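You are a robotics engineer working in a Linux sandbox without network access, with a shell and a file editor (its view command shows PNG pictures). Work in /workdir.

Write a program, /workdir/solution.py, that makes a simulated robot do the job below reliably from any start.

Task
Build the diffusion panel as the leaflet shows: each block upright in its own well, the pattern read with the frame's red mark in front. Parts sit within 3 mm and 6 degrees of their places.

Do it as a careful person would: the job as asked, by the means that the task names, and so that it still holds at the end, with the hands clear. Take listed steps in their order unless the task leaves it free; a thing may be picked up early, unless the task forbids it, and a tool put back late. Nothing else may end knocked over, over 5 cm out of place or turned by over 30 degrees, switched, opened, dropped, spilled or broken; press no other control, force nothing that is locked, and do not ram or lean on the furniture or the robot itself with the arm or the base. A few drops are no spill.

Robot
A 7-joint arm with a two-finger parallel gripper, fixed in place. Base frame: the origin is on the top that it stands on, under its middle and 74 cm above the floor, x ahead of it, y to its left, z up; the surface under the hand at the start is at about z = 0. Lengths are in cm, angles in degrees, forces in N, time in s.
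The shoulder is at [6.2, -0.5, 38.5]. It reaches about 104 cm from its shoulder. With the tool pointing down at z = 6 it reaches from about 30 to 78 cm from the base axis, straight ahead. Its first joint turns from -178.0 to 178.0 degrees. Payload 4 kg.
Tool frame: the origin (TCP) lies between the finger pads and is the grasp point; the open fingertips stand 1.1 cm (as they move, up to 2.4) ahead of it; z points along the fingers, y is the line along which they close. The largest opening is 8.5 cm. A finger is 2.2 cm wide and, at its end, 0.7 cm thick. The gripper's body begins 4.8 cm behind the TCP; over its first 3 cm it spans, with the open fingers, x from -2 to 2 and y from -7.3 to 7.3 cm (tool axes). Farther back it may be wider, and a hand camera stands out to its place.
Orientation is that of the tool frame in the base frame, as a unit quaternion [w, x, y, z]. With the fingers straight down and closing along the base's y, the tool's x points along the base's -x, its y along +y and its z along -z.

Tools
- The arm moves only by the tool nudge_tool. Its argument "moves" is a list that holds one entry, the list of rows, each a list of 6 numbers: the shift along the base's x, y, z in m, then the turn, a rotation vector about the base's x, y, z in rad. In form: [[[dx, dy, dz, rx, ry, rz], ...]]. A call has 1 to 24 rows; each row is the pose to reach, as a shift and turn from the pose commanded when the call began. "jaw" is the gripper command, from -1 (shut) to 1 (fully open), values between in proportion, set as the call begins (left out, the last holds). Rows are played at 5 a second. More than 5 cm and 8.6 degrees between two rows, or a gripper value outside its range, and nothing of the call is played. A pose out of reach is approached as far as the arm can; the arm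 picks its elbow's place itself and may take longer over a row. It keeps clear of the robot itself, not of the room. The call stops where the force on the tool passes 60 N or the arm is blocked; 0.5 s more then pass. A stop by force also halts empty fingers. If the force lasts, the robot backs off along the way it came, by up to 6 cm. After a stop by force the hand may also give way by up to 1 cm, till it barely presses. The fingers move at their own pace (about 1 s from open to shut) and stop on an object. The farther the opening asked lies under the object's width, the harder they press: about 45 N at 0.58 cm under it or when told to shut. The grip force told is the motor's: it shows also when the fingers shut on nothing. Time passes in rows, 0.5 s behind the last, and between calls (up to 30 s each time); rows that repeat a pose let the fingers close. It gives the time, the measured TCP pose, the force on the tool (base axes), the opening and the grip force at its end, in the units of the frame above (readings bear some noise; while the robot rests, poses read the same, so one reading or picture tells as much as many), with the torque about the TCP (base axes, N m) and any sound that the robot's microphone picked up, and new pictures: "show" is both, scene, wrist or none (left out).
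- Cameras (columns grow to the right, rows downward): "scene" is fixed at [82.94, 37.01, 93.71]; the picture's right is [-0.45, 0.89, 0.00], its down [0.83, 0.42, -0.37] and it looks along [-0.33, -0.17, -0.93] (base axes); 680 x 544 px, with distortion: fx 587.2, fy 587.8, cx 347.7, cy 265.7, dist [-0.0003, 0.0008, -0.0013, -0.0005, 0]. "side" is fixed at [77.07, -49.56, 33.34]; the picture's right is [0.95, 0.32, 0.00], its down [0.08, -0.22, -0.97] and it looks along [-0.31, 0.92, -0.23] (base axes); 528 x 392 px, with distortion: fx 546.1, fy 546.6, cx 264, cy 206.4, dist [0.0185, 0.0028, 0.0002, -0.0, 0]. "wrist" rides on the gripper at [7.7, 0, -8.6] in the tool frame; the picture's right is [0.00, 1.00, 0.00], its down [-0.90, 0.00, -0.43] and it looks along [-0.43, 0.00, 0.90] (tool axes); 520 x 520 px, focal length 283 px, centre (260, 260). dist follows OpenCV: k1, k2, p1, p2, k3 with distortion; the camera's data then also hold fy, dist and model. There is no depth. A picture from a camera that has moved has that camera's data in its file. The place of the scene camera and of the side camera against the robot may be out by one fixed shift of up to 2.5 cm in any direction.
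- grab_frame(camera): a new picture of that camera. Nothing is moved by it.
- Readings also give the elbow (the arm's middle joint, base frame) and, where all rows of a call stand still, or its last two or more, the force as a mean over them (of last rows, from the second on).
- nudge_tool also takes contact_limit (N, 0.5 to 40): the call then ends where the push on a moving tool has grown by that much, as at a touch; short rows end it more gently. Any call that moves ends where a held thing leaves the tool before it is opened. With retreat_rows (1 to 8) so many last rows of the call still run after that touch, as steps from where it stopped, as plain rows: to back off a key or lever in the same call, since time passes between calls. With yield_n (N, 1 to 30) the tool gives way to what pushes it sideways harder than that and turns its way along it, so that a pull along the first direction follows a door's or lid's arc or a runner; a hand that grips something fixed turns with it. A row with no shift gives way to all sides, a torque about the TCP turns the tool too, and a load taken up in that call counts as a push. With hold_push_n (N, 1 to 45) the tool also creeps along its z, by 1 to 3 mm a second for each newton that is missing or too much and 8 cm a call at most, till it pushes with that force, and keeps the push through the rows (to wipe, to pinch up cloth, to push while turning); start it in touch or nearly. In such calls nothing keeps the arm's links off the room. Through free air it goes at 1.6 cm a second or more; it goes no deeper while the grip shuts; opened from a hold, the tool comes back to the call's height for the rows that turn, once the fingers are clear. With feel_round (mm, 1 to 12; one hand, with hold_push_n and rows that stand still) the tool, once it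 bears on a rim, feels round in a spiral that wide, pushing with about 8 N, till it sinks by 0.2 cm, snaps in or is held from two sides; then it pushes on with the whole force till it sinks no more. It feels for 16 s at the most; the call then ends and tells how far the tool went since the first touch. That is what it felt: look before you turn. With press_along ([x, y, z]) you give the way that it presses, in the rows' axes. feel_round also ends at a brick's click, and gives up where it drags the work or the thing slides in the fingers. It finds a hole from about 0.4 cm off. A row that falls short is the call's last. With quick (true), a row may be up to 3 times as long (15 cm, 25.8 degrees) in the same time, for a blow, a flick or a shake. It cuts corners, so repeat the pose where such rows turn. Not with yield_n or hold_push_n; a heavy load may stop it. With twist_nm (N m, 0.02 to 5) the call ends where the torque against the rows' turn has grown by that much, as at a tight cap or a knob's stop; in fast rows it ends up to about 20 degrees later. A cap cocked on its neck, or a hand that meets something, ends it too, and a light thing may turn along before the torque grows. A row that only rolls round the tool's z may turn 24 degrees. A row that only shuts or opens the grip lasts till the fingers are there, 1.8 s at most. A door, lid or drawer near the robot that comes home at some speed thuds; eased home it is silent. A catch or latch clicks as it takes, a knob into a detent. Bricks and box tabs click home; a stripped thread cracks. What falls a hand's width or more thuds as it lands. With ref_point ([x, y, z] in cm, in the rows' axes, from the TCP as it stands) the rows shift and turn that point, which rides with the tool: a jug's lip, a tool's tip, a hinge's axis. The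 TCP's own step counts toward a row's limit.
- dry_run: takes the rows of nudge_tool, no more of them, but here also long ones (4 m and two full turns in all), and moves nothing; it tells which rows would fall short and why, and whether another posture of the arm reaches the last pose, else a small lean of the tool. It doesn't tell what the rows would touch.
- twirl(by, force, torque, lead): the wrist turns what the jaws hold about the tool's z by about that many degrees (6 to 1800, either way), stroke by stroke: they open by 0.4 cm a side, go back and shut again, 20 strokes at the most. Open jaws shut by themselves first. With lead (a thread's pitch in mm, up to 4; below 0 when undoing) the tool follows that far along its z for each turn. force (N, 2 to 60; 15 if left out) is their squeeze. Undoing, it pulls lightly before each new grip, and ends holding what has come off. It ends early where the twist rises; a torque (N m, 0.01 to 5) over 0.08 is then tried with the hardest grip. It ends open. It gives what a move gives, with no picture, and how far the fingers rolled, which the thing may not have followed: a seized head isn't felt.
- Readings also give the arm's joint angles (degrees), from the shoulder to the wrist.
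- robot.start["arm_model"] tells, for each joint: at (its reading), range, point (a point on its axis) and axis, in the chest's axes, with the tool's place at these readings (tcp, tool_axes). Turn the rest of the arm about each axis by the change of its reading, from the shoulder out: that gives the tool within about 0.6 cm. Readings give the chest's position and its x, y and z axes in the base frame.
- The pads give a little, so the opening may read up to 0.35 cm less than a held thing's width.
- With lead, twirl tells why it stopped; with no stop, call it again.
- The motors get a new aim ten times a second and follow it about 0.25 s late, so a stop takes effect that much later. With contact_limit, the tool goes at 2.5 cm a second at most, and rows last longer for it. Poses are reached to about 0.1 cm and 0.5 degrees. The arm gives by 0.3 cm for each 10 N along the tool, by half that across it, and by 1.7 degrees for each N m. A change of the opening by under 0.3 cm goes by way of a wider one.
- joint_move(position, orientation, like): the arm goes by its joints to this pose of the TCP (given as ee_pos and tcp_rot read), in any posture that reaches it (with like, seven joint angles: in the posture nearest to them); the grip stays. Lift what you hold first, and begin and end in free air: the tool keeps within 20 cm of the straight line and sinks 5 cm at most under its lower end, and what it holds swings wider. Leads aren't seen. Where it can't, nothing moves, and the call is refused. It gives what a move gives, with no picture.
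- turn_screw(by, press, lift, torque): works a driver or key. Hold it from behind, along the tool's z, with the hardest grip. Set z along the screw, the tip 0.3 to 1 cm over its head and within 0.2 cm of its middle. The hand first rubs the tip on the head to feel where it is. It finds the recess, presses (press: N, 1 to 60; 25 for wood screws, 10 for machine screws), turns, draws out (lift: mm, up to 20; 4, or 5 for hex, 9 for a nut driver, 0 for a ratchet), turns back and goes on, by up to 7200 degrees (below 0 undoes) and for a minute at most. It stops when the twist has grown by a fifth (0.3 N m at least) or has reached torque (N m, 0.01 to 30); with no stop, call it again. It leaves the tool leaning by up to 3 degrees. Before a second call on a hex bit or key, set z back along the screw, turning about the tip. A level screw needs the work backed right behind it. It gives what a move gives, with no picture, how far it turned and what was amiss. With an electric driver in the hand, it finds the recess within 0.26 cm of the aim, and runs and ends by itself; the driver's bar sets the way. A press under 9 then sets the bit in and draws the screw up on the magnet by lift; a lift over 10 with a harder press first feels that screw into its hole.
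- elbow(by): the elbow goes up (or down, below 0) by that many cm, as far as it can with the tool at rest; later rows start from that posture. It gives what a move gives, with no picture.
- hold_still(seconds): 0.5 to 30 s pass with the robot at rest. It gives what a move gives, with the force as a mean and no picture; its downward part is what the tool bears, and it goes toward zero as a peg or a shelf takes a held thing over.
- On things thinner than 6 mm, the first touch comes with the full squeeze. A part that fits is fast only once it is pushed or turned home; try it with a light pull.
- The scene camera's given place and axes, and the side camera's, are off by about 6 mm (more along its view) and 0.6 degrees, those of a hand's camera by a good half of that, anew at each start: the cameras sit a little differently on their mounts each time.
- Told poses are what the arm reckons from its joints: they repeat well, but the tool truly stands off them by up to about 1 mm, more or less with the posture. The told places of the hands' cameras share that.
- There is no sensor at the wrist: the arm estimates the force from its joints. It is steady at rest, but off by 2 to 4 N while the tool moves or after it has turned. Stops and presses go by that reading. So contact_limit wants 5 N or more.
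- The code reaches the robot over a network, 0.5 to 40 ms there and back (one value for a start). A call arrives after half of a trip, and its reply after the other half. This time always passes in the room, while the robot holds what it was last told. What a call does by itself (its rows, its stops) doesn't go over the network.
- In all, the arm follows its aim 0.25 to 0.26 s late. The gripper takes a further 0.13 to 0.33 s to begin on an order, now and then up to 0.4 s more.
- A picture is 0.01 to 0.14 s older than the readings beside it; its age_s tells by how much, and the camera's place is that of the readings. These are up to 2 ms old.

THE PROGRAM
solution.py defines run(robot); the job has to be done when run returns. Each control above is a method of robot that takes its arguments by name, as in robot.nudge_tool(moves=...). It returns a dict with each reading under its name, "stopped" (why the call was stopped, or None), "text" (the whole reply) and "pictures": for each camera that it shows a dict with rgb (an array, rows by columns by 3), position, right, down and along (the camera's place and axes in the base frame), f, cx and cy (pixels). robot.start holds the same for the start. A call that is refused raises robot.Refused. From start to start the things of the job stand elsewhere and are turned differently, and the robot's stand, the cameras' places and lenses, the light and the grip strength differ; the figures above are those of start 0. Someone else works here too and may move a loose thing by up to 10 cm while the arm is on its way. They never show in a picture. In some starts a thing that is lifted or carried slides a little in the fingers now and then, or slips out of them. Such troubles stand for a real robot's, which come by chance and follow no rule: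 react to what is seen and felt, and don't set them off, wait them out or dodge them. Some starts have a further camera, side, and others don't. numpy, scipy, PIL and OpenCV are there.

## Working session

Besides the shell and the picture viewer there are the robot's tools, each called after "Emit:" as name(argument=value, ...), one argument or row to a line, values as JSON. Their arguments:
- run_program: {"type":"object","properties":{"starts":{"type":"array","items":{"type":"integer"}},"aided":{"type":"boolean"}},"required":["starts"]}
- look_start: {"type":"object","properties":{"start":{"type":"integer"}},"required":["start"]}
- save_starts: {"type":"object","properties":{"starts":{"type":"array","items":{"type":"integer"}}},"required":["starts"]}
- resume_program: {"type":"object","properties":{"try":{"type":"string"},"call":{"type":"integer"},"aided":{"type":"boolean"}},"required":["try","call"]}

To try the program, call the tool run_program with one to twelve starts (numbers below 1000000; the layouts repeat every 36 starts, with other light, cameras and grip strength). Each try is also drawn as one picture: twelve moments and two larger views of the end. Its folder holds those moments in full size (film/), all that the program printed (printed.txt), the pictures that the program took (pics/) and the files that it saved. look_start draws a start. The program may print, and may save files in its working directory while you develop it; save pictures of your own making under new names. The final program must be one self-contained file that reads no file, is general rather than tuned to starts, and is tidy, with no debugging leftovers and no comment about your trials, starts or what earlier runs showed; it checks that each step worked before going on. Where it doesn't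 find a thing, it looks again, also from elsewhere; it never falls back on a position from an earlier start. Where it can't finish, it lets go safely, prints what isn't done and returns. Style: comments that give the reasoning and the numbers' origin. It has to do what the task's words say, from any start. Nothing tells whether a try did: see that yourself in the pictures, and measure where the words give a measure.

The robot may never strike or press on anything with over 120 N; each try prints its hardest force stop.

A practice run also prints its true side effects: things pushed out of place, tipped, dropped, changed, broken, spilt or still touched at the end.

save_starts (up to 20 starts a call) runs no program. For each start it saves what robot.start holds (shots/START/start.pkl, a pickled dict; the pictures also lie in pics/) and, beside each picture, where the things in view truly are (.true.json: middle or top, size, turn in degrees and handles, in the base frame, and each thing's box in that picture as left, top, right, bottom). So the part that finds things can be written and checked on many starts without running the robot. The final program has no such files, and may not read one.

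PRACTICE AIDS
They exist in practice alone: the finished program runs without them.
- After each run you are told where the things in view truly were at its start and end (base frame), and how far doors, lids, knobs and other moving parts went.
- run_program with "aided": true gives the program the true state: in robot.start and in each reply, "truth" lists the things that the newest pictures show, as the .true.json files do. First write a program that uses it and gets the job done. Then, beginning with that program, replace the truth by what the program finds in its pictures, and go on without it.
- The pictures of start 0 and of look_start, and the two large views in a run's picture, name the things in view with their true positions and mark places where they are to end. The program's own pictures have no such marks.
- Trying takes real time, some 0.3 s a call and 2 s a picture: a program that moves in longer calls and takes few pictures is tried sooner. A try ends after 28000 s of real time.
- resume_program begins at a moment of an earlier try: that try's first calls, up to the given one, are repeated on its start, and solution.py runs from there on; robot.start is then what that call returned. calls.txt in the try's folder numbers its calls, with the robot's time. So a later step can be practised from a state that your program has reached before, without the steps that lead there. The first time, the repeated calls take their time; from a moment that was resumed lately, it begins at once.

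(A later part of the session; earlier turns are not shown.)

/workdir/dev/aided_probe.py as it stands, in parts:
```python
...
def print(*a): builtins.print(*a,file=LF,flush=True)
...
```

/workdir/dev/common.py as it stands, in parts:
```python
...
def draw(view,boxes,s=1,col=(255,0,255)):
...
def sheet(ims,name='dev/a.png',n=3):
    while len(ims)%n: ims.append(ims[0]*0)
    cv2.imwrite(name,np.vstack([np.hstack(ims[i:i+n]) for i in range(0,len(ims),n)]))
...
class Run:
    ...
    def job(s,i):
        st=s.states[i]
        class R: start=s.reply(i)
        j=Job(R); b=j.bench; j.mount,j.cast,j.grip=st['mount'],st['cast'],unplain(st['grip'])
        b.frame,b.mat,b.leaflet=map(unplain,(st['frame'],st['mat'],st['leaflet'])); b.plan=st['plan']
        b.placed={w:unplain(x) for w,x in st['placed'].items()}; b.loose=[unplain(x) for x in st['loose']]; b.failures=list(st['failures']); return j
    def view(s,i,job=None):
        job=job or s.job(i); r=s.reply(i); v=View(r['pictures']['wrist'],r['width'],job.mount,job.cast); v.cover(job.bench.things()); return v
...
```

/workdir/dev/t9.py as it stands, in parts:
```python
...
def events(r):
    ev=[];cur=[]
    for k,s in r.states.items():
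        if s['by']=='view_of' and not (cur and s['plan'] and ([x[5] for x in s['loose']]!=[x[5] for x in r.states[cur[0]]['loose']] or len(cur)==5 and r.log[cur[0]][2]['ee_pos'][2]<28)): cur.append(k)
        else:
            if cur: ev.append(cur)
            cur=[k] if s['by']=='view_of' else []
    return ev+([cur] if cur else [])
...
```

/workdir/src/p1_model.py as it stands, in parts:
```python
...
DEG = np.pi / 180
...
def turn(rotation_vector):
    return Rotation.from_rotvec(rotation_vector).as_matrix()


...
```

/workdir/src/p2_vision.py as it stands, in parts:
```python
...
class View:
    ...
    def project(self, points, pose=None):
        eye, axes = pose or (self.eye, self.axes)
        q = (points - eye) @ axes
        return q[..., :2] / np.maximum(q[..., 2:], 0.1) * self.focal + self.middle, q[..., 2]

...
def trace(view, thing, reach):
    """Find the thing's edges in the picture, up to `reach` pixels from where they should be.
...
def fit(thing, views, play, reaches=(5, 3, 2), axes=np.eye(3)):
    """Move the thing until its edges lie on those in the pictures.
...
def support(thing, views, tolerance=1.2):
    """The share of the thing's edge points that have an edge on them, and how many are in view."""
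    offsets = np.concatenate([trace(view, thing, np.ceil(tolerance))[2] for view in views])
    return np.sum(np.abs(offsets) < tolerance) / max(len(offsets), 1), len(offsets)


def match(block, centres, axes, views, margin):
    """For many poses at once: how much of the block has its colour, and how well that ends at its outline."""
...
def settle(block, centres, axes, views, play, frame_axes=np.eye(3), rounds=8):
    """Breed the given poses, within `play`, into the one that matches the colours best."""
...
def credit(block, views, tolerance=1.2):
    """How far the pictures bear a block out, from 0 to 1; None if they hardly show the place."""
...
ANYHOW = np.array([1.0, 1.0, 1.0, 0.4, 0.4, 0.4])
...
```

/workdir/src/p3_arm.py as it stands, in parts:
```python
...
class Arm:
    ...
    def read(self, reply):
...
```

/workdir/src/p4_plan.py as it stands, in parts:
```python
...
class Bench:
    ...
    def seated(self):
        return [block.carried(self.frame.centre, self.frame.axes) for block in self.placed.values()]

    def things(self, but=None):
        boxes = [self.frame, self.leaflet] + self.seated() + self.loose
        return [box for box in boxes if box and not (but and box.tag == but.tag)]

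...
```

Emit:
run_program(
  starts=[33,34,37,55,57,61,64,71],
  aided=true,
)

```text
start 33: the program ran to its end; ended at 1489 s after 617 calls; force stops 0; side effects: sky block12 on the floor; picture: runs/015_start33/film.png
truly, at the start (base frame, cm): panel frame middle [48.0, 21.7, 2.2], turned 90.0 degrees; panel block middle [53.6, -3.3, 3.4], turned 86.0 degrees; panel block middle [46.6, -10.3, 5.4], turned 93.0 degrees; panel block middle [53.5, 39.7, 2.4], turned 91.0 degrees; panel block middle [46.4, 48.3, 4.4], turned -89.0 degrees; panel block middle [46.8, 5.4, 3.4], turned 136.0 degrees; panel block middle [39.5, 39.6, 4.4], turned 94.0 degrees; panel block middle [60.5, 39.7, 2.4], turned 92.0 degrees; panel block middle [53.4, 46.7, 3.4], turned 90.0 degrees; panel block middle [39.6, -3.4, 5.4], turned 88.0 degrees; panel block middle [60.6, -3.3, 2.4], turned 86.0 degrees; panel block middle [45.0, 54.9, 5.4], turned 89.0 degrees; panel block middle [53.6, -10.3, 4.4], turned 91.0 degrees; panel block middle [53.4, 53.7, 5.4], turned 89.0 degrees; panel block middle [60.6, 3.7, 2.4], turned 87.0 degrees; panel block middle [39.6, 3.6, 4.4], turned 94.0 degrees
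truly, at the end (base frame, cm): panel frame middle [48.0, 21.7, 2.2], turned 90.0 degrees; panel block middle [46.0, 21.7, 4.9], turned 90.0 degrees; panel block middle [50.0, 21.7, 6.9], turned 0.0 degrees; panel block middle [46.0, 29.9, 3.9], turned 91.0 degrees; panel block middle [50.1, 29.9, 5.9], turned -90.0 degrees; panel block middle [41.9, 13.5, 4.9], turned 90.0 degrees; panel block middle [41.8, 25.8, 5.9], turned -90.0 degrees; panel block middle [46.0, 17.6, 3.9], turned 90.0 degrees; panel block middle [54.2, 17.6, 4.9], turned 90.0 degrees; panel block middle [46.0, 25.8, 6.9], turned 90.0 degrees; panel block middle [54.2, 13.5, 3.9], turned 180.0 degrees; panel block middle [41.9, 17.6, 6.9], turned 90.0 degrees; panel block middle [80.3, -69.1, -72.2], turned 117.0 degrees; panel block middle [50.1, 13.5, 6.9], turned 90.0 degrees; panel block middle [41.8, 21.7, 3.9], turned 90.0 degrees; panel block middle [46.0, 13.5, 5.9], turned -180.0 degrees
[75] the cream block isn't where it was.
[206] the hand didn't get there (out of reach).
[216] the hand didn't get there (out of reach).
[225] the hand didn't get there (out of reach).
[253] the hand didn't get there (out of reach).
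[263] the hand didn't get there (out of reach).
[272] the hand didn't get there (out of reach).
[288] the hand didn't get there (out of reach).
[617] Not done: no block in the wells [(3, 2)] (row from the back, column from the left).
retries (0, 'feel', 0, 'elbow', 61, 'drops', 6, 'calls', 618) cpu 213

start 34: the program ran to its end; ended at 812 s after 370 calls; force stops 0; side effects: none; picture: runs/015_start34/film.png
truly, at the start (base frame, cm): panel frame middle [46.8, 27.0, 2.2], turned 90.0 degrees; panel block middle [52.3, 2.0, 3.4], turned 86.0 degrees; panel block middle [45.3, -5.0, 5.4], turned 93.0 degrees; panel block middle [52.3, 45.0, 2.4], turned 91.0 degrees; panel block middle [45.3, 52.0, 4.4], turned 89.0 degrees; panel block middle [45.3, 9.0, 3.4], turned 87.0 degrees; panel block middle [38.3, 45.0, 4.4], turned 94.0 degrees; panel block middle [59.3, 45.0, 2.4], turned 92.0 degrees; panel block middle [52.3, 52.0, 3.4], turned 90.0 degrees; panel block middle [39.9, 0.1, 5.4], turned -12.0 degrees; panel block middle [57.9, 1.0, 2.4], turned -176.0 degrees; panel block middle [44.0, 58.8, 5.4], turned 124.0 degrees; panel block middle [51.1, -3.8, 4.4], turned -123.0 degrees; panel block middle [50.6, 57.1, 5.4], turned 3.0 degrees; panel block middle [59.3, 9.0, 2.4], turned 87.0 degrees; panel block middle [38.3, 9.0, 4.4], turned 94.0 degrees
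truly, at the end (base frame, cm): panel frame middle [46.8, 27.0, 2.2], turned 90.0 degrees; panel block middle [53.0, 22.9, 4.9], turned 0.0 degrees; panel block middle [40.6, 22.9, 6.9], turned 90.0 degrees; panel block middle [44.7, 35.2, 3.9], turned 90.0 degrees; panel block middle [48.9, 35.2, 5.9], turned 0.0 degrees; panel block middle [40.7, 35.2, 4.9], turned 90.0 degrees; panel block middle [44.8, 18.8, 5.9], turned -90.0 degrees; panel block middle [44.8, 22.9, 3.9], turned 180.0 degrees; panel block middle [53.0, 31.1, 4.9], turned 180.0 degrees; panel block middle [52.9, 35.2, 6.9], turned 0.0 degrees; panel block middle [40.5, 27.0, 4.3], turned -180.0 degrees; panel block middle [48.9, 18.8, 6.9], turned 90.0 degrees; panel block middle [53.0, 27.0, 5.9], turned -90.0 degrees; panel block middle [48.9, 27.0, 6.9], turned 0.0 degrees; panel block middle [53.0, 18.8, 3.9], turned 0.0 degrees; panel block middle [40.6, 31.1, 5.9], turned 0.0 degrees
[281] the orange block isn't where it was.
[370] The panel is built.
retries (0, 'feel', 0, 'elbow', 3, 'drops', 6, 'calls', 371) cpu 70

start 37: the program ran to its end; ended at 1012 s after 453 calls; force stops 0; side effects: none; picture: runs/015_start37/film.png
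truly, at the start (base frame, cm): panel frame middle [41.8, 37.0, 2.2], turned 90.0 degrees; panel block middle [47.3, 12.0, 3.4], turned 86.0 degrees; panel block middle [42.1, 5.6, 5.4], turned 93.0 degrees; panel block middle [47.3, 55.0, 2.4], turned 91.0 degrees; panel block middle [40.3, 62.0, 4.4], turned 89.0 degrees; panel block middle [41.5, 20.1, 3.4], turned -167.0 degrees; panel block middle [34.8, 53.2, 4.4], turned -96.0 degrees; panel block middle [54.3, 55.0, 2.4], turned 92.0 degrees; panel block middle [47.3, 62.0, 3.4], turned 90.0 degrees; panel block middle [33.3, 12.0, 5.4], turned 88.0 degrees; panel block middle [54.3, 12.0, 2.4], turned 86.0 degrees; panel block middle [40.3, 69.0, 5.4], turned 93.0 degrees; panel block middle [47.3, 5.0, 4.4], turned 91.0 degrees; panel block middle [47.3, 69.0, 5.4], turned 89.0 degrees; panel block middle [54.3, 19.0, 2.4], turned 87.0 degrees; panel block middle [33.3, 19.0, 4.4], turned 94.0 degrees
truly, at the end (base frame, cm): panel frame middle [41.8, 37.0, 2.2], turned 90.0 degrees; panel block middle [39.8, 37.0, 4.9], turned 90.0 degrees; panel block middle [35.6, 32.9, 6.9], turned 90.0 degrees; panel block middle [39.7, 45.2, 3.9], turned 90.0 degrees; panel block middle [43.9, 32.9, 5.9], turned -180.0 degrees; panel block middle [35.7, 45.2, 4.9], turned 0.0 degrees; panel block middle [39.8, 28.9, 5.9], turned -90.0 degrees; panel block middle [48.0, 28.9, 3.9], turned 180.0 degrees; panel block middle [48.0, 32.9, 4.9], turned 90.0 degrees; panel block middle [39.8, 41.1, 6.9], turned 90.0 degrees; panel block middle [39.7, 32.9, 3.9], turned 90.0 degrees; panel block middle [43.8, 28.8, 6.9], turned 0.0 degrees; panel block middle [35.6, 41.1, 5.9], turned 0.0 degrees; panel block middle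 [43.9, 37.0, 6.9], turned 0.0 degrees; panel block middle [35.7, 37.0, 3.9], turned 90.0 degrees; panel block middle [43.9, 45.2, 5.9], turned 180.0 degrees
[187] the hand didn't get there (out of reach).
[216] the hand didn't get there (out of reach).
[233] the hand didn't get there (out of reach).
[251] the hand didn't get there (out of reach).
[257] the hand didn't get there (out of reach).
[453] The panel is built.
retries (0, 'feel', 0, 'elbow', 26, 'drops', 6, 'calls', 454) cpu 119

start 55: the program ran to its end; ended at 832 s after 373 calls; force stops 0; side effects: none; picture: runs/015_start55/film.png
truly, at the start (base frame, cm): panel frame middle [41.8, 37.0, 2.2], turned 90.0 degrees; panel block middle [47.3, 12.0, 3.4], turned 86.0 degrees; panel block middle [40.3, 5.0, 5.4], turned 93.0 degrees; panel block middle [47.3, 55.0, 2.4], turned 91.0 degrees; panel block middle [40.3, 62.0, 4.4], turned 89.0 degrees; panel block middle [40.3, 19.0, 3.4], turned 87.0 degrees; panel block middle [33.3, 55.0, 4.4], turned 94.0 degrees; panel block middle [54.3, 55.0, 2.4], turned 92.0 degrees; panel block middle [47.3, 62.0, 3.4], turned 90.0 degrees; panel block middle [33.3, 12.0, 5.4], turned 88.0 degrees; panel block middle [54.3, 12.0, 2.4], turned 86.0 degrees; panel block middle [40.3, 69.0, 5.4], turned 93.0 degrees; panel block middle [47.3, 5.0, 4.4], turned 91.0 degrees; panel block middle [47.3, 69.0, 5.4], turned 89.0 degrees; panel block middle [54.3, 19.0, 2.4], turned 87.0 degrees; panel block middle [33.3, 19.0, 4.4], turned 94.0 degrees
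truly, at the end (base frame, cm): panel frame middle [41.8, 37.0, 2.2], turned 90.0 degrees; panel block middle [48.0, 32.9, 4.9], turned 0.0 degrees; panel block middle [39.7, 41.1, 6.9], turned 90.0 degrees; panel block middle [48.0, 28.9, 3.9], turned 0.0 degrees; panel block middle [48.0, 37.0, 5.9], turned 90.0 degrees; panel block middle [35.7, 45.2, 4.9], turned 90.0 degrees; panel block middle [43.9, 33.0, 5.9], turned -180.0 degrees; panel block middle [43.9, 41.1, 3.9], turned 90.0 degrees; panel block middle [39.8, 37.1, 4.9], turned 0.0 degrees; panel block middle [35.7, 32.9, 6.9], turned 90.0 degrees; panel block middle [39.8, 32.9, 3.9], turned 90.0 degrees; panel block middle [43.9, 28.8, 6.9], turned 0.0 degrees; panel block middle [35.7, 41.1, 5.9], turned 0.0 degrees; panel block middle [43.8, 37.0, 6.9], turned 0.0 degrees; panel block middle [35.6, 37.0, 3.9], turned 90.0 degrees; panel block middle [39.8, 28.9, 5.9], turned -180.0 degrees
[39] the cream block isn't where it was.
[373] The panel is built.
retries (0, 'feel', 1, 'elbow', 3, 'drops', 5, 'calls', 374) cpu 79

start 57: the program ran to its end; ended at 963 s after 418 calls; force stops 0; side effects: none; picture: runs/015_start57/film.png
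truly, at the start (base frame, cm): panel frame middle [47.2, 29.9, 2.2], turned 179.0 degrees; panel block middle [52.3, 2.0, 3.4], turned 86.0 degrees; panel block middle [45.3, -5.0, 5.4], turned 93.0 degrees; panel block middle [52.2, 46.0, 2.4], turned 97.0 degrees; panel block middle [45.3, 52.0, 4.4], turned 89.0 degrees; panel block middle [45.3, 9.0, 3.4], turned 87.0 degrees; panel block middle [36.8, 46.3, 4.4], turned 59.0 degrees; panel block middle [59.3, 45.0, 2.4], turned 92.0 degrees; panel block middle [52.3, 52.0, 3.4], turned 90.0 degrees; panel block middle [38.3, 2.0, 5.4], turned 88.0 degrees; panel block middle [58.0, 2.0, 2.4], turned -76.0 degrees; panel block middle [45.3, 59.0, 5.4], turned 93.0 degrees; panel block middle [52.3, -5.0, 4.4], turned 91.0 degrees; panel block middle [52.3, 59.0, 5.4], turned 89.0 degrees; panel block middle [58.5, 10.7, 2.4], turned -140.0 degrees; panel block middle [38.3, 9.0, 4.4], turned 94.0 degrees
truly, at the end (base frame, cm): panel frame middle [47.2, 29.9, 2.2], turned 179.0 degrees; panel block middle [38.9, 23.9, 4.9], turned 89.0 degrees; panel block middle [51.2, 23.6, 6.9], turned 89.0 degrees; panel block middle [55.4, 35.9, 3.9], turned 179.0 degrees; panel block middle [39.0, 32.1, 5.9], turned -1.0 degrees; panel block middle [47.2, 27.9, 4.9], turned 90.0 degrees; panel block middle [55.4, 27.7, 5.9], turned 89.0 degrees; panel block middle [38.9, 28.1, 3.9], turned 179.0 degrees; panel block middle [43.2, 36.2, 4.9], turned -1.0 degrees; panel block middle [39.0, 36.2, 6.9], turned -1.0 degrees; panel block middle [47.0, 23.8, 3.9], turned -91.0 degrees; panel block middle [47.2, 32.0, 6.9], turned 89.0 degrees; panel block middle [43.0, 23.9, 5.9], turned 90.0 degrees; panel block middle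 [55.5, 31.9, 6.9], turned 89.0 degrees; panel block middle [51.3, 27.8, 3.9], turned 179.0 degrees; panel block middle [51.3, 31.9, 5.9], turned -91.0 degrees
[372] the brown block isn't where it was.
[418] The panel is built.
retries (0, 'feel', 0, 'elbow', 10, 'drops', 6, 'calls', 419) cpu 93

start 61: the program ran to its end; ended at 2180 s after 718 calls; force stops 0; side effects: none; picture: runs/015_start61/film.png
truly, at the start (base frame, cm): panel frame middle [47.6, 22.5, 2.2], turned 89.0 degrees; panel block middle [52.9, -2.6, 3.4], turned 85.0 degrees; panel block middle [47.5, -11.3, 5.4], turned 99.0 degrees; panel block middle [53.3, 40.4, 2.4], turned 90.0 degrees; panel block middle [47.3, 48.7, 4.4], turned 9.0 degrees; panel block middle [46.0, 4.5, 3.4], turned 86.0 degrees; panel block middle [39.3, 40.6, 4.4], turned 93.0 degrees; panel block middle [60.3, 40.3, 2.4], turned 91.0 degrees; panel block middle [53.4, 47.4, 3.4], turned 89.0 degrees; panel block middle [38.9, -2.4, 5.4], turned 87.0 degrees; panel block middle [61.2, -3.4, 2.4], turned 0.0 degrees; panel block middle [46.5, 54.5, 5.4], turned 92.0 degrees; panel block middle [52.8, -9.6, 4.4], turned 90.0 degrees; panel block middle [53.5, 54.4, 5.4], turned 88.0 degrees; panel block middle [60.0, 4.3, 2.4], turned 86.0 degrees; panel block middle [39.0, 4.6, 4.4], turned 93.0 degrees
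truly, at the end (base frame, cm): panel frame middle [47.6, 22.5, 2.2], turned 89.0 degrees; panel block middle [52.8, -2.6, 3.4], turned 85.0 degrees; panel block middle [47.5, -11.3, 5.4], turned 99.0 degrees; panel block middle [53.3, 40.4, 2.4], turned 90.0 degrees; panel block middle [47.3, 48.7, 4.4], turned 9.0 degrees; panel block middle [46.0, 4.5, 3.4], turned 86.0 degrees; panel block middle [39.3, 40.6, 4.4], turned 93.0 degrees; panel block middle [60.3, 40.3, 2.4], turned 91.0 degrees; panel block middle [53.4, 47.4, 3.4], turned 89.0 degrees; panel block middle [38.9, -2.4, 5.4], turned 87.0 degrees; panel block middle [52.9, 4.6, 2.7], turned -1.0 degrees; panel block middle [46.5, 54.5, 5.4], turned 92.0 degrees; panel block middle [52.8, -9.6, 4.4], turned 90.0 degrees; panel block middle [53.5, 54.4, 5.4], turned 88.0 degrees; panel block middle [60.0, 4.3, 2.4], turned 86.0 degrees; panel block middle [39.0, 4.6, 4.4], turned 93.0 degrees
[77] the cream block isn't where it was.
[85] the cream block isn't where it was.
[92] the cream block isn't where it was.
[99] the cream block isn't where it was.
[106] the cream block isn't where it was.
[113] the cream block isn't where it was.
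[120] the cream block isn't where it was.
[127] the cream block isn't where it was.
[718] Not done: no block in the wells [(0, 0), (0, 1), (0, 2), (0, 3), (0, 4), (1, 0), (1, 1), (1, 2), (1, 3), (1, 4), (2, 0), (2, 1), (2, 2), (2, 3), (2, 4), (3, 0), (3, 1), (3, 2), (3, 3), (3, 4)] (row from the back, column from the left).
retries (0, 'feel', 0, 'elbow', 107, 'drops', 3, 'calls', 719) cpu 205

start 64: the program ran to its end; ended at 902 s after 398 calls; force stops 0; side effects: none; picture: runs/015_start64/film.png
truly, at the start (base frame, cm): panel frame middle [47.4, 25.6, 2.2], turned 90.0 degrees; panel block middle [53.1, 0.6, 3.4], turned 86.0 degrees; panel block middle [46.2, -6.4, 5.4], turned 93.0 degrees; panel block middle [52.8, 43.6, 2.4], turned 91.0 degrees; panel block middle [45.7, 50.6, 4.4], turned 89.0 degrees; panel block middle [46.1, 7.6, 3.4], turned 87.0 degrees; panel block middle [38.8, 43.5, 4.4], turned 94.0 degrees; panel block middle [59.8, 43.7, 2.4], turned 92.0 degrees; panel block middle [52.1, 48.9, 3.4], turned 86.0 degrees; panel block middle [39.1, 0.5, 5.4], turned 88.0 degrees; panel block middle [60.1, 0.7, 2.4], turned 86.0 degrees; panel block middle [45.7, 57.6, 5.4], turned 93.0 degrees; panel block middle [53.2, -6.4, 4.4], turned 91.0 degrees; panel block middle [52.7, 57.6, 5.4], turned 89.0 degrees; panel block middle [58.6, 7.7, 2.4], turned -174.0 degrees; panel block middle [39.8, 9.4, 4.4], turned -138.0 degrees
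truly, at the end (base frame, cm): panel frame middle [47.4, 25.6, 2.2], turned 90.0 degrees; panel block middle [53.7, 21.5, 4.9], turned 90.0 degrees; panel block middle [53.6, 33.8, 6.9], turned 0.0 degrees; panel block middle [45.3, 33.7, 3.9], turned -180.0 degrees; panel block middle [49.5, 33.8, 5.9], turned 91.0 degrees; panel block middle [41.3, 33.8, 4.9], turned 91.0 degrees; panel block middle [49.5, 21.5, 5.9], turned 91.0 degrees; panel block middle [45.4, 21.5, 3.9], turned -179.0 degrees; panel block middle [45.4, 25.6, 4.9], turned 90.0 degrees; panel block middle [45.4, 29.7, 6.9], turned 91.0 degrees; panel block middle [41.3, 25.5, 3.9], turned 90.0 degrees; panel block middle [49.6, 17.4, 6.9], turned 90.0 degrees; panel block middle [41.3, 29.6, 5.9], turned 0.0 degrees; panel block middle [49.5, 25.6, 6.9], turned 90.0 degrees; panel block middle [53.6, 17.5, 3.9], turned 0.0 degrees; panel block middle [45.5, 17.3, 5.9], turned -180.0 degrees
[398] The panel is built.
retries (0, 'feel', 0, 'elbow', 5, 'drops', 6, 'calls', 399) cpu 82

start 71: the program ran to its end; ended at 918 s after 408 calls; force stops 0; side effects: none; picture: runs/015_start71/film.png
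truly, at the start (base frame, cm): panel frame middle [48.7, 26.2, 2.2], turned 103.0 degrees; panel block middle [52.3, 2.0, 3.4], turned 86.0 degrees; panel block middle [45.3, -5.0, 5.4], turned 93.0 degrees; panel block middle [52.3, 45.0, 2.4], turned 91.0 degrees; panel block middle [45.3, 52.0, 4.4], turned 89.0 degrees; panel block middle [45.3, 9.0, 3.4], turned 87.0 degrees; panel block middle [38.3, 45.0, 4.4], turned 94.0 degrees; panel block middle [59.3, 45.0, 2.4], turned 92.0 degrees; panel block middle [52.3, 52.0, 3.4], turned 90.0 degrees; panel block middle [38.3, 2.0, 5.4], turned 88.0 degrees; panel block middle [59.3, 2.0, 2.4], turned 86.0 degrees; panel block middle [45.3, 59.0, 5.4], turned 93.0 degrees; panel block middle [53.6, -3.9, 4.4], turned -62.0 degrees; panel block middle [54.2, 57.7, 5.4], turned -101.0 degrees; panel block middle [59.3, 9.0, 2.4], turned 87.0 degrees; panel block middle [38.3, 9.0, 4.4], turned 94.0 degrees
truly, at the end (base frame, cm): panel frame middle [48.7, 26.2, 2.2], turned 103.0 degrees; panel block middle [53.7, 31.6, 4.9], turned 103.0 degrees; panel block middle [43.7, 20.8, 6.9], turned 103.0 degrees; panel block middle [56.6, 19.7, 3.9], turned 103.0 degrees; panel block middle [54.7, 27.6, 5.9], turned 103.0 degrees; panel block middle [44.6, 16.8, 4.9], turned 103.0 degrees; panel block middle [48.6, 17.8, 5.9], turned -167.0 degrees; panel block middle [44.8, 33.8, 3.9], turned 103.0 degrees; panel block middle [46.7, 25.7, 4.9], turned 13.0 degrees; panel block middle [45.8, 29.8, 6.9], turned 103.0 degrees; panel block middle [47.6, 21.8, 3.9], turned 103.0 degrees; panel block middle [52.6, 18.7, 6.9], turned 103.0 degrees; panel block middle [41.8, 28.8, 5.9], turned -167.0 degrees; panel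 block middle [50.7, 26.6, 6.9], turned -167.0 degrees; panel block middle [42.7, 24.8, 3.9], turned 103.0 degrees; panel block middle [51.7, 22.7, 5.9], turned 13.0 degrees
[408] The panel is built.
retries (0, 'feel', 0, 'elbow', 5, 'drops', 6, 'calls', 409) cpu 89
```

```bash
cd /workdir; grep -v "measure_load\|line_up\|insert\|pick done" runs/015_start61/log.txt | cut -c1-190 | head -26; echo; grep -v "line_up\|insert" runs/015_start34/log.txt | cut -c1-170 | head -50
```

```text
[0 t=0.0] SPECIAL elbow 
[1 t=2.6] STOP None [0.9, -1.3, 3.3] [54.32, -1.66, 31.83] [18.8, 29.9, 32.9, 87.3, -17.0, 67.8, -162.9]
[14 t=39.6] take_stock done missing [0, 0, 0, 0] placed 0 strays []
[14 t=39.6] pick C[61.14 -3.48  2.31] lean 0 cost 1.3 tilt 0 head -1 open 5.2 [0.   0.   2.22] (0, 2)
[22 t=67.9] DROP [42.8  20.66 11.03]
[23 t=69.4] PRINT Looking again, as the cream block has left the fingers.
[29 t=80.1] take_stock done missing [0, 0, 0, 0] placed 0 strays ['C[47.26 14.92  4.81] lean 0']
[29 t=80.1] pick C[47.26 14.92  4.81] lean 0 cost 0.4 tilt 0 head -1 open 5.2 [-0.    0.    2.22] C[61.58 -4.68  2.31] lean 0
[37 t=95.5] DROP [54.43  5.14 12.64]
[38 t=97.0] PRINT Looking again, as the cream block has left the fingers.
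[44 t=107.6] take_stock done missing [0, 0, 0, 0] placed 0 strays ['C[50.37  7.37  2.61] lean 90']
[44 t=107.6] pick C[53.06  3.9   2.31] lean 0 cost 2.9 tilt 0 head -81 open 5.2 [-0.    0.    2.72] C[61.58 -4.68  2.31] lean 0
[52 t=129.7] DROP [60.77 -3.88 12.06]
[53 t=131.2] PRINT Looking again, as the cream block has left the fingers.
[59 t=141.7] take_stock done missing [0, 0, 0, 0] placed 0 strays ['C[50.37  7.4   2.61] lean 90']
[59 t=141.7] pick C[50.37  7.4   2.61] lean 90 cost 3.6 tilt 0 head 23 open 4.6 [0.   0.   3.07] C[52.76  4.5   2.61] lean 90
[75 t=177.4] take_stock done missing [0, 0, 0, 0] placed 0 strays ['C[52.88  4.47  2.61] lean 90']
[75 t=177.4] pick C[52.88  4.47  2.61] lean 90 cost 11.3 tilt 30 head 89 open 5.2 [ 0.9  -0.    3.24] C[40.26 54.26  2.31] lean 0
[77 t=187.0] PRINT Looking again, as the cream block isn't where it was.
[83 t=200.2] take_stock done missing [0, 0, 0, 0] placed 0 strays ['C[52.87  4.48  2.61] lean 90']
[83 t=200.2] pick C[52.87  4.48  2.61] lean 90 cost 12.8 tilt 30 head 89 open 5.2 [ 0.9  -0.    3.24] C[40.26 54.26  2.31] lean 0
[85 t=209.8] PRINT Looking again, as the cream block isn't where it was.
[91 t=223.0] take_stock done missing [0, 0, 0, 0] placed 0 strays ['C[52.87  4.48  2.61] lean 90']
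[91 t=223.0] pick C[52.87  4.48  2.61] lean 90 cost 13.6 tilt 45 head 89 open 5.2 [ 1.54 -0.    3.29] C[ 38.94 -11.73   2.31] lean 0
[92 t=229.6] PRINT Looking again, as the cream block isn't where it was.
[97 t=241.5] take_stock done missing [0, 0, 0, 0] placed 0 strays ['C[52.87  4.47  2.61] lean 90']

[0 t=0.0] SPECIAL elbow 
[1 t=2.8] STOP None [0.3, 0.5, 1.1] [48.74, 6.93, 32.05] [4.4, 21.8, -6.5, 96.0, 2.8, 62.3, 168.4]
[11 t=28.4] SPECIAL elbow 
[12 t=32.2] STOP None [-2.1, 2.5, 2.1] [36.12, 27.01, 16.78] [78.9, 33.1, 28.6, 130.6, 46.1, 7.9, -101.6]
[15 t=42.9] take_stock done missing [0, 0, 0, 0] placed 0 strays []
[15 t=42.9] pick C[59.38  8.97  2.35] lean 0 cost 1.3 tilt 0 head -3 open 5.2 [0.   0.   2.22] (0, 2)
[19 t=63.8] pick done [-0.    0.    2.17] 3.6
[23 t=69.4] DROP [50.79 17.15  9.59]
[24 t=70.9] PRINT Looking again, as the cream block has left the fingers.
[30 t=82.3] take_stock done missing [0, 0, 0, 0] placed 0 strays []
[30 t=82.3] pick C[57.92  1.03  2.35] lean 0 cost 1.3 tilt 0 head 4 open 5.2 [0.   0.   2.22] (0, 2)
[34 t=93.7] pick done [-0.03  0.    2.25] 3.6
[36 t=99.2] measure_load done [-0.03  0.02  2.23] lean 0.3 foot 5.35 [0.01 0.01] frame [46.81 27.04  2.1 ]
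[38 t=101.8] measure_load done [-0.03  0.02  2.25] lean 0.2 foot 3.61 [-0.01 -0.03] frame [46.79 27.02  2.1 ]
[39 t=104.4] measure_load done [-0.03  0.01  2.24] lean 0.2 foot 2.39 [ 0.04 -0.01] frame [46.79 27.04  2.1 ]
[41 t=107.6] pick C[59.34 45.04  2.35] lean 0 cost 1.8 tilt 0 head -88 open 5.2 [0.   0.   2.22] (1, 1)
[45 t=119.3] pick done [0.04 0.   2.23] 3.6
[47 t=124.2] measure_load done [0.04 0.02 2.23] lean 0.0 foot 7.31 [-0.04  0.01] frame [46.79 27.05  2.1 ]
[49 t=127.5] measure_load done [0.04 0.03 2.2 ] lean 0.1 foot 3.72 [0.01 0.03] frame [46.79 27.02  2.1 ]
[50 t=130.1] measure_load done [0.04 0.04 2.27] lean 0.1 foot 2.34 [ 0.   -0.04] frame [46.78 27.02  2.1 ]
[52 t=133.3] pick C[52.33 45.03  2.35] lean 0 cost 2.4 tilt 0 head 1 open 5.2 [0.   0.   2.72] (1, 4)
[56 t=143.5] pick done [-0.    0.    2.75] 3.6
[58 t=147.2] measure_load done [-0.    0.03  2.8 ] lean 0.1 foot 5.3 [-0.03 -0.01] frame [46.81 27.01  2.1 ]
[60 t=149.8] measure_load done [-0.    0.05  2.77] lean 0.1 foot 3.69 [0.01 0.02] frame [46.81 27.01  2.1 ]
[61 t=152.4] measure_load done [-0.    0.03  2.8 ] lean 0.1 foot 2.36 [0.02 0.03] frame [46.79 27.01  2.1 ]
[63 t=155.5] pick C[52.36  8.96  2.35] lean 0 cost 2.4 tilt 0 head 2 open 5.2 [0.   0.   2.72] (2, 3)
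[67 t=165.4] pick done [0.09 0.   2.7 ] 3.6
[69 t=169.8] measure_load done [ 0.09 -0.    2.68] lean 0.1 foot 7.38 [-0.02  0.  ] frame [46.78 27.05  2.1 ]
[71 t=173.1] measure_load done [0.09 0.02 2.69] lean 0.1 foot 3.66 [ 0.01 -0.02] frame [46.79 27.    2.1 ]
[72 t=175.7] measure_load done [0.09 0.04 2.74] lean 0.0 foot 2.36 [-0.02  0.01] frame [46.8  27.01  2.1 ]
[74 t=178.9] pick C[56.43 11.61  2.35] lean 0 cost 1.8 tilt 0 head 87 open 5.2 [0.   0.   2.22] (3, 0)
[78 t=189.5] pick done [0.04 0.   2.22] 3.6
[80 t=194.4] measure_load done [-0.1   0.02  2.32] lean 0.3 foot 5.18 [-0.02  0.19] frame [46.78 27.01  2.1 ]
[82 t=196.9] measure_load done [-0.1   0.02  2.32] lean 0.3 foot 3.65 [-0.06  0.03] frame [46.8  27.02  2.1 ]
[83 t=199.3] STOP stopped in row 8: the force on the tool changed by as much as was asked; the commanded pose now lies on the row's line, as far along as the tool got [-0
[84 t=200.8] measure_load done [-0.1   0.02  2.32] lean 0.2 foot 2.36 [-0.02  0.04] frame [46.81 27.01  2.1 ]
[86 t=204.0] pick T[59.3  52.05  3.35] lean 0 cost 2.1 tilt 15 head -0 open 5.2 [-0.37  0.    2.31] (0, 0)
[90 t=214.5] pick done [-0.38  0.    2.27] 3.6
[92 t=220.2] measure_load done [-0.41  0.    2.35] lean 0.2 foot 7.29 [-0.03  0.01] frame [46.81 27.06  2.1 ]
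[94 t=223.6] measure_load done [-0.41  0.    2.36] lean 0.1 foot 3.67 [-0.   -0.01] frame [46.81 27.05  2.1 ]
[95 t=226.3] measure_load done [-0.41 -0.    2.35] lean 0.1 foot 2.35 [ 0.06 -0.01] frame [46.8  27.04  2.1 ]
[97 t=229.2] pick T[45.35  8.95  3.35] lean 0 cost 2.2 tilt 0 head -3 open 4.4 [0.   0.   3.22] (0, 4)
[101 t=237.4] pick done [0.06 0.   3.24] 3.6
[105 t=243.6] DROP [42.67 23.33 15.08]
[106 t=245.3] PRINT Looking again, as the teal block has left the fingers.
[111 t=255.2] take_stock done missing [0, 0, 0, 0] placed 6 strays []
[111 t=255.2] pick T[47.76 12.69  3.35] lean 0 cost 0.4 tilt 0 head 0 open 5.2 [0.   0.   3.22] (0, 4)
[115 t=265.0] pick done [-0.04  0.    3.22] 3.6
[119 t=272.4] DROP [40.63 35.25 13.1 ]
[120 t=274.1] PRINT Looking again, as the teal block has left the fingers.
```

```bash
cd /workdir && (python3 dev/replay.py runs/015_start61 110 | tail -1 & python3 dev/replay.py runs/015_start34 | tail -1; wait)
```

```text
runs/015_start61 79 110
runs/015_start34 231 370
```

```bash
cd /workdir && cat > dev/t12.py <<'E'
# history of the true block nearest a place
import pickle,sys,numpy as np
log=pickle.load(open(f'/workdir/runs/{sys.argv[1]}/log.pkl','rb')); p=eval(sys.argv[2]); last=None
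for k,(n,kw,r) in enumerate(log):
    t=[(x['centre'],x['tilt']) for x in r.get('truth',[]) if x['name']=='panel block' and np.linalg.norm(np.subtract(x['centre'],p))<2]
    if t and t!=last: print(k,t,r['ee_pos']); last=t
E
python3 dev/t12.py 015_start34 40.6,27,4 | tail -8; python3 dev/t9.py 015_start61:78 | cut -c1-200; cat > dev/t13.py <<'E'
# overlay of the known things, with edge points of the block nearest to a place
exec(open('/workdir/dev/common.py').read())
ims=[]; p=np.array(eval(sys.argv[2])); r=Run(sys.argv[1])
for i in map(int,sys.argv[3:]):
    j=r.job(i); v=r.view(i,j); b=min(j.bench.things()[2:],key=lambda b:np.linalg.norm(b.centre-p))
    im=draw(v,[],3); q,nn,o=trace(v,b,2); u=(v.project(q)[0]+.5)*3
    for w,oo in zip(u,o): cv2.circle(im,tuple(w.astype(int).tolist()),2,(0,255,0) if abs(oo)<1.2 else (255,0,255),-1)
    c=(v.project(p)[0]*3).clip(250,1310).astype(int); ims.append(im[c[1]-250:c[1]+250,c[0]-250:c[0]+250]); print(i,b.centre,credit(b,[v]),support(b,[v]),match(b,b.centre[None],b.axes[None],[v],.4))
sheet(ims)
E
python3 dev/t13.py 015_start61 52.9,4.5,2.6 77 85 92
```

```text
38 [([40.7, 27.0, 5.2], 0)] [40.65, 27.03, 7.38]
39 [([40.7, 27.0, 3.9], 0)] [40.64, 27.05, 6.12]
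226 [([40.5, 27.0, 4.3], 14)] [46.1, 32.62, 18.12]
77 [52.89  4.43  2.66] 0.0 (np.float64(0.96), 50) (array([0.26]), array([0.36]))
85 [52.88  4.42  2.66] 0.0 (np.float64(0.94), 50) (array([0.27]), array([0.36]))
92 [52.87  4.48  2.61] 0.04623762285387196 (np.float64(0.78), 50) (array([0.32]), array([0.37]))
```

View /workdir/dev/a.png

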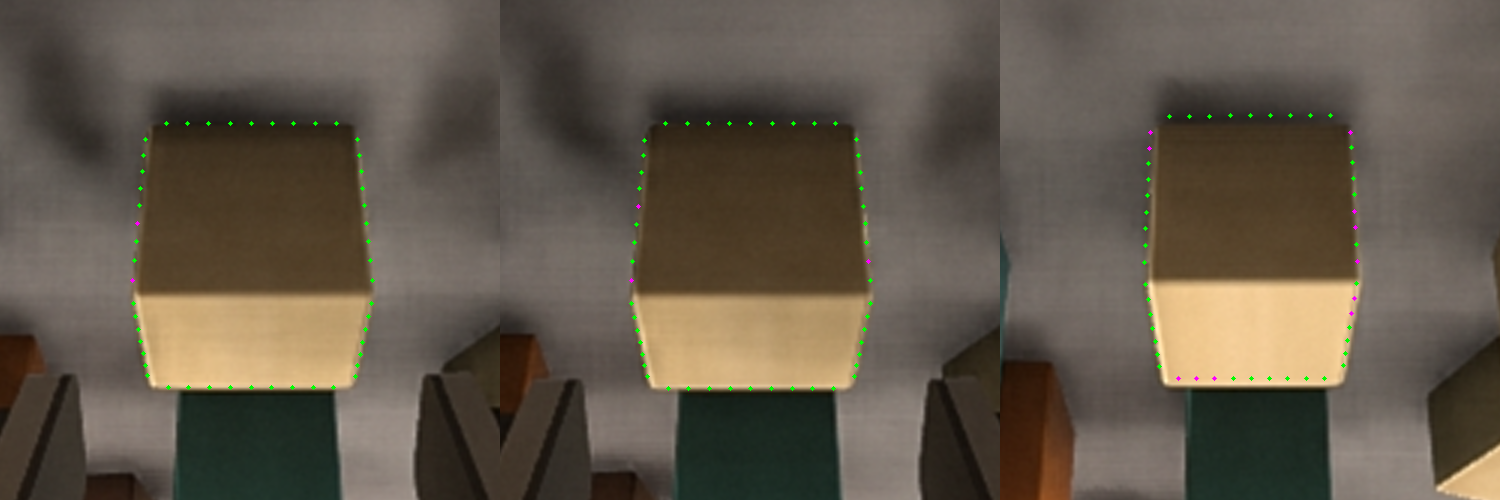

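```bash
cd /workdir && grep -B1 -A3 "^\[22[3-6]" runs/015_start34/log.txt | cut -c1-170 | head -8; cat > dev/t14.py <<'E'
# credit of seated blocks in each look-over, and what a free fit makes of them
__name__='x'; exec(open('/workdir/dev/t9.py').read())
for n in sys.argv[1:]:
    r=Run(n)
    for ev in events(r):
        if len(ev)<4 or not r.states[ev[0]]['placed']: continue
        j=r.job(ev[0]); views=[r.view(k,j) for k in ev]; out=[]
        for w,b in zip(j.bench.placed,j.bench.seated()):
            c=credit(b,views)
            if c is not None and c<0.7:
                f=fit(b,views,ANYHOW,(5,4,3,2)); rng=np.random.default_rng(0)
                g=fit(settle(b,b.centre+rng.normal(size=(400,3))*.3,turn(rng.normal(size=(400,3))*.2)@b.axes,views,0.3*ANYHOW),views,ANYHOW,(4,3,2))
                out.append(f"{'CTOB'[b.kind]}{w[0]}{w[1]} {c:.2f}/{support(b,views)[1]}"+''.join(f">{credit(f,views) or 0:.2f},{f.lean/DEG:.0f}°,{f.centre[2]-b.centre[2]:.1f}" for f in (f,g)))
        if out: print(n,ev[0],' | '.join(out))
E
python3 dev/t14.py 015_start34 010_start35 010_start3 | cut -c1-330; python3 dev/t13.py 015_start34 40.6,27,4 226 227 228 229 230 368 >/dev/null; grep -v "measure_load\|line_up\|insert\|pick done" runs/015_start33/log.txt | awk -F'[][ ]' '$2>=190 && $2<=275' | cut -c1-210 | head -40
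```

```text
[221 t=497.0] pick O[49.07 27.15  6.58] lean 35 cost 4.1 tilt 35 head 37 open 5.2 [0.   0.   4.22] O[54.84  6.99  4.35] lean 0
[225 t=508.3] pick done [-0.01  0.    4.24] 3.6
[227 t=513.6] measure_load done [-0.01  0.01  4.21] lean 0.2 foot 4.36 [ 0.42 -1.8 ] frame [46.85 27.    2.1 ]
[228 t=515.7] measure_load done [-0.01  0.02  4.21] lean 0.2 foot 1.79 [ 0.43 -1.77] frame [46.85 27.    2.1 ]
[230 t=518.4] STOP stopped in row 5: the force on the tool changed by as much as was asked; the commanded pose now lies on the row's line, as far along as the tool got [0
015_start34 122 C30 0.53/53>0.48,4°,0.1>0.59,9°,-1.9
015_start34 217 C23 0.07/208>0.08,3°,0.0>0.14,11°,-0.2 | T31 0.69/264>0.94,0°,0.1>0.74,7°,-0.0
015_start34 242 C02 0.19/164>0.62,14°,0.4>0.57,21°,0.4 | T12 0.53/222>0.62,2°,0.4>0.98,14°,0.3
015_start34 283 C02 0.00/13>0.00,13°,0.5>0.52,8°,0.1 | C11 0.51/16>0.74,14°,-0.0>0.94,11°,-0.3 | T12 0.28/62>0.33,1°,0.9>0.87,14°,0.4 | T31 0.21/18>0.52,21°,0.6>0.74,8°,0.2
015_start34 365 C02 0.04/128>0.16,13°,0.4>0.19,7°,-0.0 | C11 0.45/108>0.43,2°,0.0>0.46,3°,-0.0 | C23 0.00/84>0.00,1°,-0.0>0.00,14°,-0.1 | T12 0.51/151>0.62,8°,0.4>1.00,14°,0.3
010_start35 210 C02 0.55/98>0.82,3°,0.0>0.75,19°,-0.4 | C11 0.51/148>0.91,6°,-0.0>0.91,6°,-0.0 | C14 0.55/201>0.75,4°,0.0>0.76,24°,0.2 | C30 0.66/130>0.84,2°,0.1>0.91,1°,0.0 | T00 0.48/186>0.91,1°,0.0>0.84,5°,0.0 | T04 0.36/190>0.46,2°,-0.1>0.53,6°,-0.0 | T31 0.52/246>0.90,0°,0.0>0.92,0°,-0.0
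010_start35 246 C02 0.59/96>0.86,8°,-0.2>0.81,13°,-0.3 | C11 0.54/151>0.94,6°,-0.0>0.91,6°,-0.0 | C14 0.58/202>0.75,6°,-0.0>0.68,24°,0.3 | C30 0.65/131>0.96,0°,0.0>0.96,1°,0.0 | T00 0.51/186>0.87,1°,0.0>0.81,6°,0.0 | T04 0.34/184>0.45,1°,-0.1>0.48,5°,-0.1 | T12 0.66/246>0.90,2°,-0.0>0.93,1°,-0.0 | T31 0.51/250>0.93,0°,-0.0>0.93,
010_start35 336 C02 0.08/144>0.07,1°,-0.0>0.10,2°,0.0 | T04 0.54/136>0.57,1°,0.0>0.60,6°,-0.1
010_start35 353 C23 0.66/74>0.67,1°,0.1>0.77,4°,0.0
010_start35 365 T33 0.68/71>0.97,0°,0.1>0.90,6°,0.2 | O21 0.67/18>0.94,1°,-0.0>1.00,10°,0.6
010_start35 451 C02 0.08/71>0.13,3°,-0.0>0.21,25°,-0.0 | C11 0.42/70>0.57,1°,0.1>0.77,2°,0.0 | C14 0.00/109>0.00,8°,-0.1>0.00,36°,1.0 | C23 0.48/105>0.89,3°,-0.0>0.85,4°,-0.0 | C30 0.63/95>0.92,0°,0.0>0.90,1°,0.0 | T00 0.34/42>0.44,1°,-0.0>0.40,0°,-0.0 | T04 0.00/178>0.05,4°,0.0>0.04,4°,0.0 | T12 0.19/157>0.41,2°,0.0>0.57,12°,-0
010_start35 493 C23 0.27/86>0.26,1°,0.0>0.44,18°,0.2
010_start3 249 C14 0.49/56>0.49,1°,-0.1>0.55,1°,-0.1 | T33 0.39/13>0.46,2°,-0.0>1.00,37°,1.4 | B13 0.35/27>0.44,10°,0.4>0.21,16°,-0.4
010_start3 265 B13 0.00/22>0.00,4°,0.0>0.00,24°,-0.2 | C14 0.26/42>0.29,3°,-0.3>0.52,19°,0.5
010_start3 303 C02 0.47/113>0.59,0°,0.1>0.58,2°,0.1 | C23 0.00/85>0.00,1°,0.1>0.00,11°,0.0
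[190 t=449.6] STOP None [0.9, 0.2, -0.7] [61.21, -3.45, 13.1] [35.5, 60.7, 17.3, 115.2, -72.8, -44.3, 0.5]
[195 t=460.9] STOP stopped in row 5: the held thing left the tool; the commanded pose is now the measured one [0.9, 0.0, -1.0] [63.41, -5.57, 15.5] [-25.3, 57.6, -40.3, 75.3, -141.3, -60.7, 114.9]
[196 t=462.6] PRINT Looking again, as the orange block has left the fingers.
[196 t=462.6] SPECIAL elbow 
[197 t=464.6] STOP None [1.6, -0.9, 0.3] [63.42, -5.55, 15.5] [-10.4, 51.0, -9.1, 76.1, -171.3, -53.4, 134.8]
[198 t=466.7] SPECIAL elbow 
[199 t=467.7] STOP None [1.0, -0.3, -1.4] [59.45, -15.59, 21.1] [-37.3, 50.8, -41.0, 77.6, -145.7, -64.1, 171.8]
[201 t=471.7] SPECIAL elbow 
[202 t=473.5] STOP None [-0.3, -0.4, -1.3] [59.5, 4.39, 21.09] [-7.8, 43.8, -21.8, 82.7, -162.3, -57.0, 161.9]
[204 t=477.7] take_stock done missing [0, 0, 0, 0] placed 10 strays ['O[60.28 -9.19  2.67] lean 90']
[204 t=477.7] pick O[60.28 -9.19  2.67] lean 90 cost 7.9 tilt 45 head 46 open 5.2 [ 0.62 -0.    1.52] O[58.99 -8.73  4.37] lean 0
[204 t=477.7] SPECIAL elbow 
[205 t=492.5] STOP None [-0.5, 0.3, -2.4] [57.93, -5.57, 20.66] [-19.5, 39.4, -20.6, 92.6, -162.6, -45.8, 172.1]
[206 t=495.4] STOP None [-0.1, -0.8, -1.7] [59.63, -7.66, 15.75] [-20.1, 84.7, -84.6, 58.1, -91.3, -117.4, 175.4]
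[206 t=495.4] PRINT Looking again, as the hand didn't get there (out of reach).
[206 t=495.4] SPECIAL elbow 
[207 t=496.2] STOP None [-0.2, -0.6, -1.4] [59.65, -7.65, 15.79] [-20.0, 84.7, -84.5, 58.1, -91.3, -117.3, 175.4]
[208 t=498.9] SPECIAL elbow 
[209 t=501.3] STOP None [-0.5, 0.5, -1.0] [56.82, -18.8, 21.16] [-42.3, 49.2, -41.4, 81.2, -145.6, -62.5, 174.7]
[211 t=504.9] SPECIAL elbow 
[212 t=506.9] STOP None [-0.3, 0.0, -0.3] [56.84, 1.18, 21.17] [-11.5, 40.6, -21.3, 88.9, -162.9, -53.9, 164.6]
[214 t=511.1] take_stock done missing [0, 0, 0, 0] placed 10 strays ['O[60.3  -9.18  2.67] lean 90']
[214 t=511.1] pick O[60.3  -9.18  2.67] lean 90 cost 7.9 tilt 45 head 46 open 5.2 [-0.62 -0.    1.52] O[58.99 -8.73  4.37] lean 0
[214 t=511.1] SPECIAL elbow 
[215 t=521.0] STOP None [0.5, -1.6, -1.8] [55.25, -8.83, 20.69] [-27.8, 38.4, -26.7, 96.8, -157.4, -44.9, 171.2]
[216 t=523.7] STOP None [1.3, -0.9, -1.8] [58.4, -9.43, 15.5] [-65.5, 99.0, -104.2, 103.5, -88.5, -73.8, 175.5]
[216 t=523.7] PRINT Looking again, as the hand didn't get there (out of reach).
[216 t=523.7] SPECIAL elbow 
[217 t=524.6] STOP None [1.4, -1.0, -1.9] [58.39, -9.41, 15.5] [-65.8, 97.6, -102.6, 103.5, -89.4, -72.1, 175.5]
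[218 t=527.4] SPECIAL elbow 
[219 t=529.9] STOP None [-0.5, -0.4, -2.0] [56.0, -19.62, 21.12] [-44.0, 49.0, -42.3, 82.3, -144.7, -62.3, 175.0]
[221 t=533.5] SPECIAL elbow 
[222 t=535.9] STOP None [0.1, 0.1, -2.4] [55.96, 0.36, 21.14] [-5.8, 38.1, -9.8, 91.3, -172.3, -51.3, 173.4]
[224 t=539.8] take_stock done missing [0, 0, 0, 0] placed 10 strays ['O[60.29 -9.18  2.67] lean 90']
[224 t=539.8] pick O[60.29 -9.18  2.67] lean 90 cost 8.2 tilt 30 head 46 open 5.2 [ 0.77 -0.    2.74] O[ 61.99 -13.23   4.37] lean 0
[225 t=550.8] STOP None [-0.3, 0.0, -1.0] [59.13, -8.95, 15.21] [-27.7, 86.1, -91.2, 67.4, -89.7, -113.9, 175.3]
[225 t=550.8] PRINT Looking again, as the hand didn't get there (out of reach).
[225 t=550.8] SPECIAL elbow 
[226 t=551.7] STOP None [-0.8, -0.2, -1.9] [59.16, -8.96, 15.27] [-27.7, 85.4, -89.9, 67.4, -90.8, -112.9, 175.3]
[227 t=554.2] SPECIAL elbow Traceback (most recent call last):
  File "/workdir/dev/t13.py", line 5, in <module>
    j=r.job(i); v=r.view(i,j); b=min(j.bench.things()[2:],key=lambda b:np.linalg.norm(b.centre-p))
  File "<string>", line 34, in job
KeyError: 226
```

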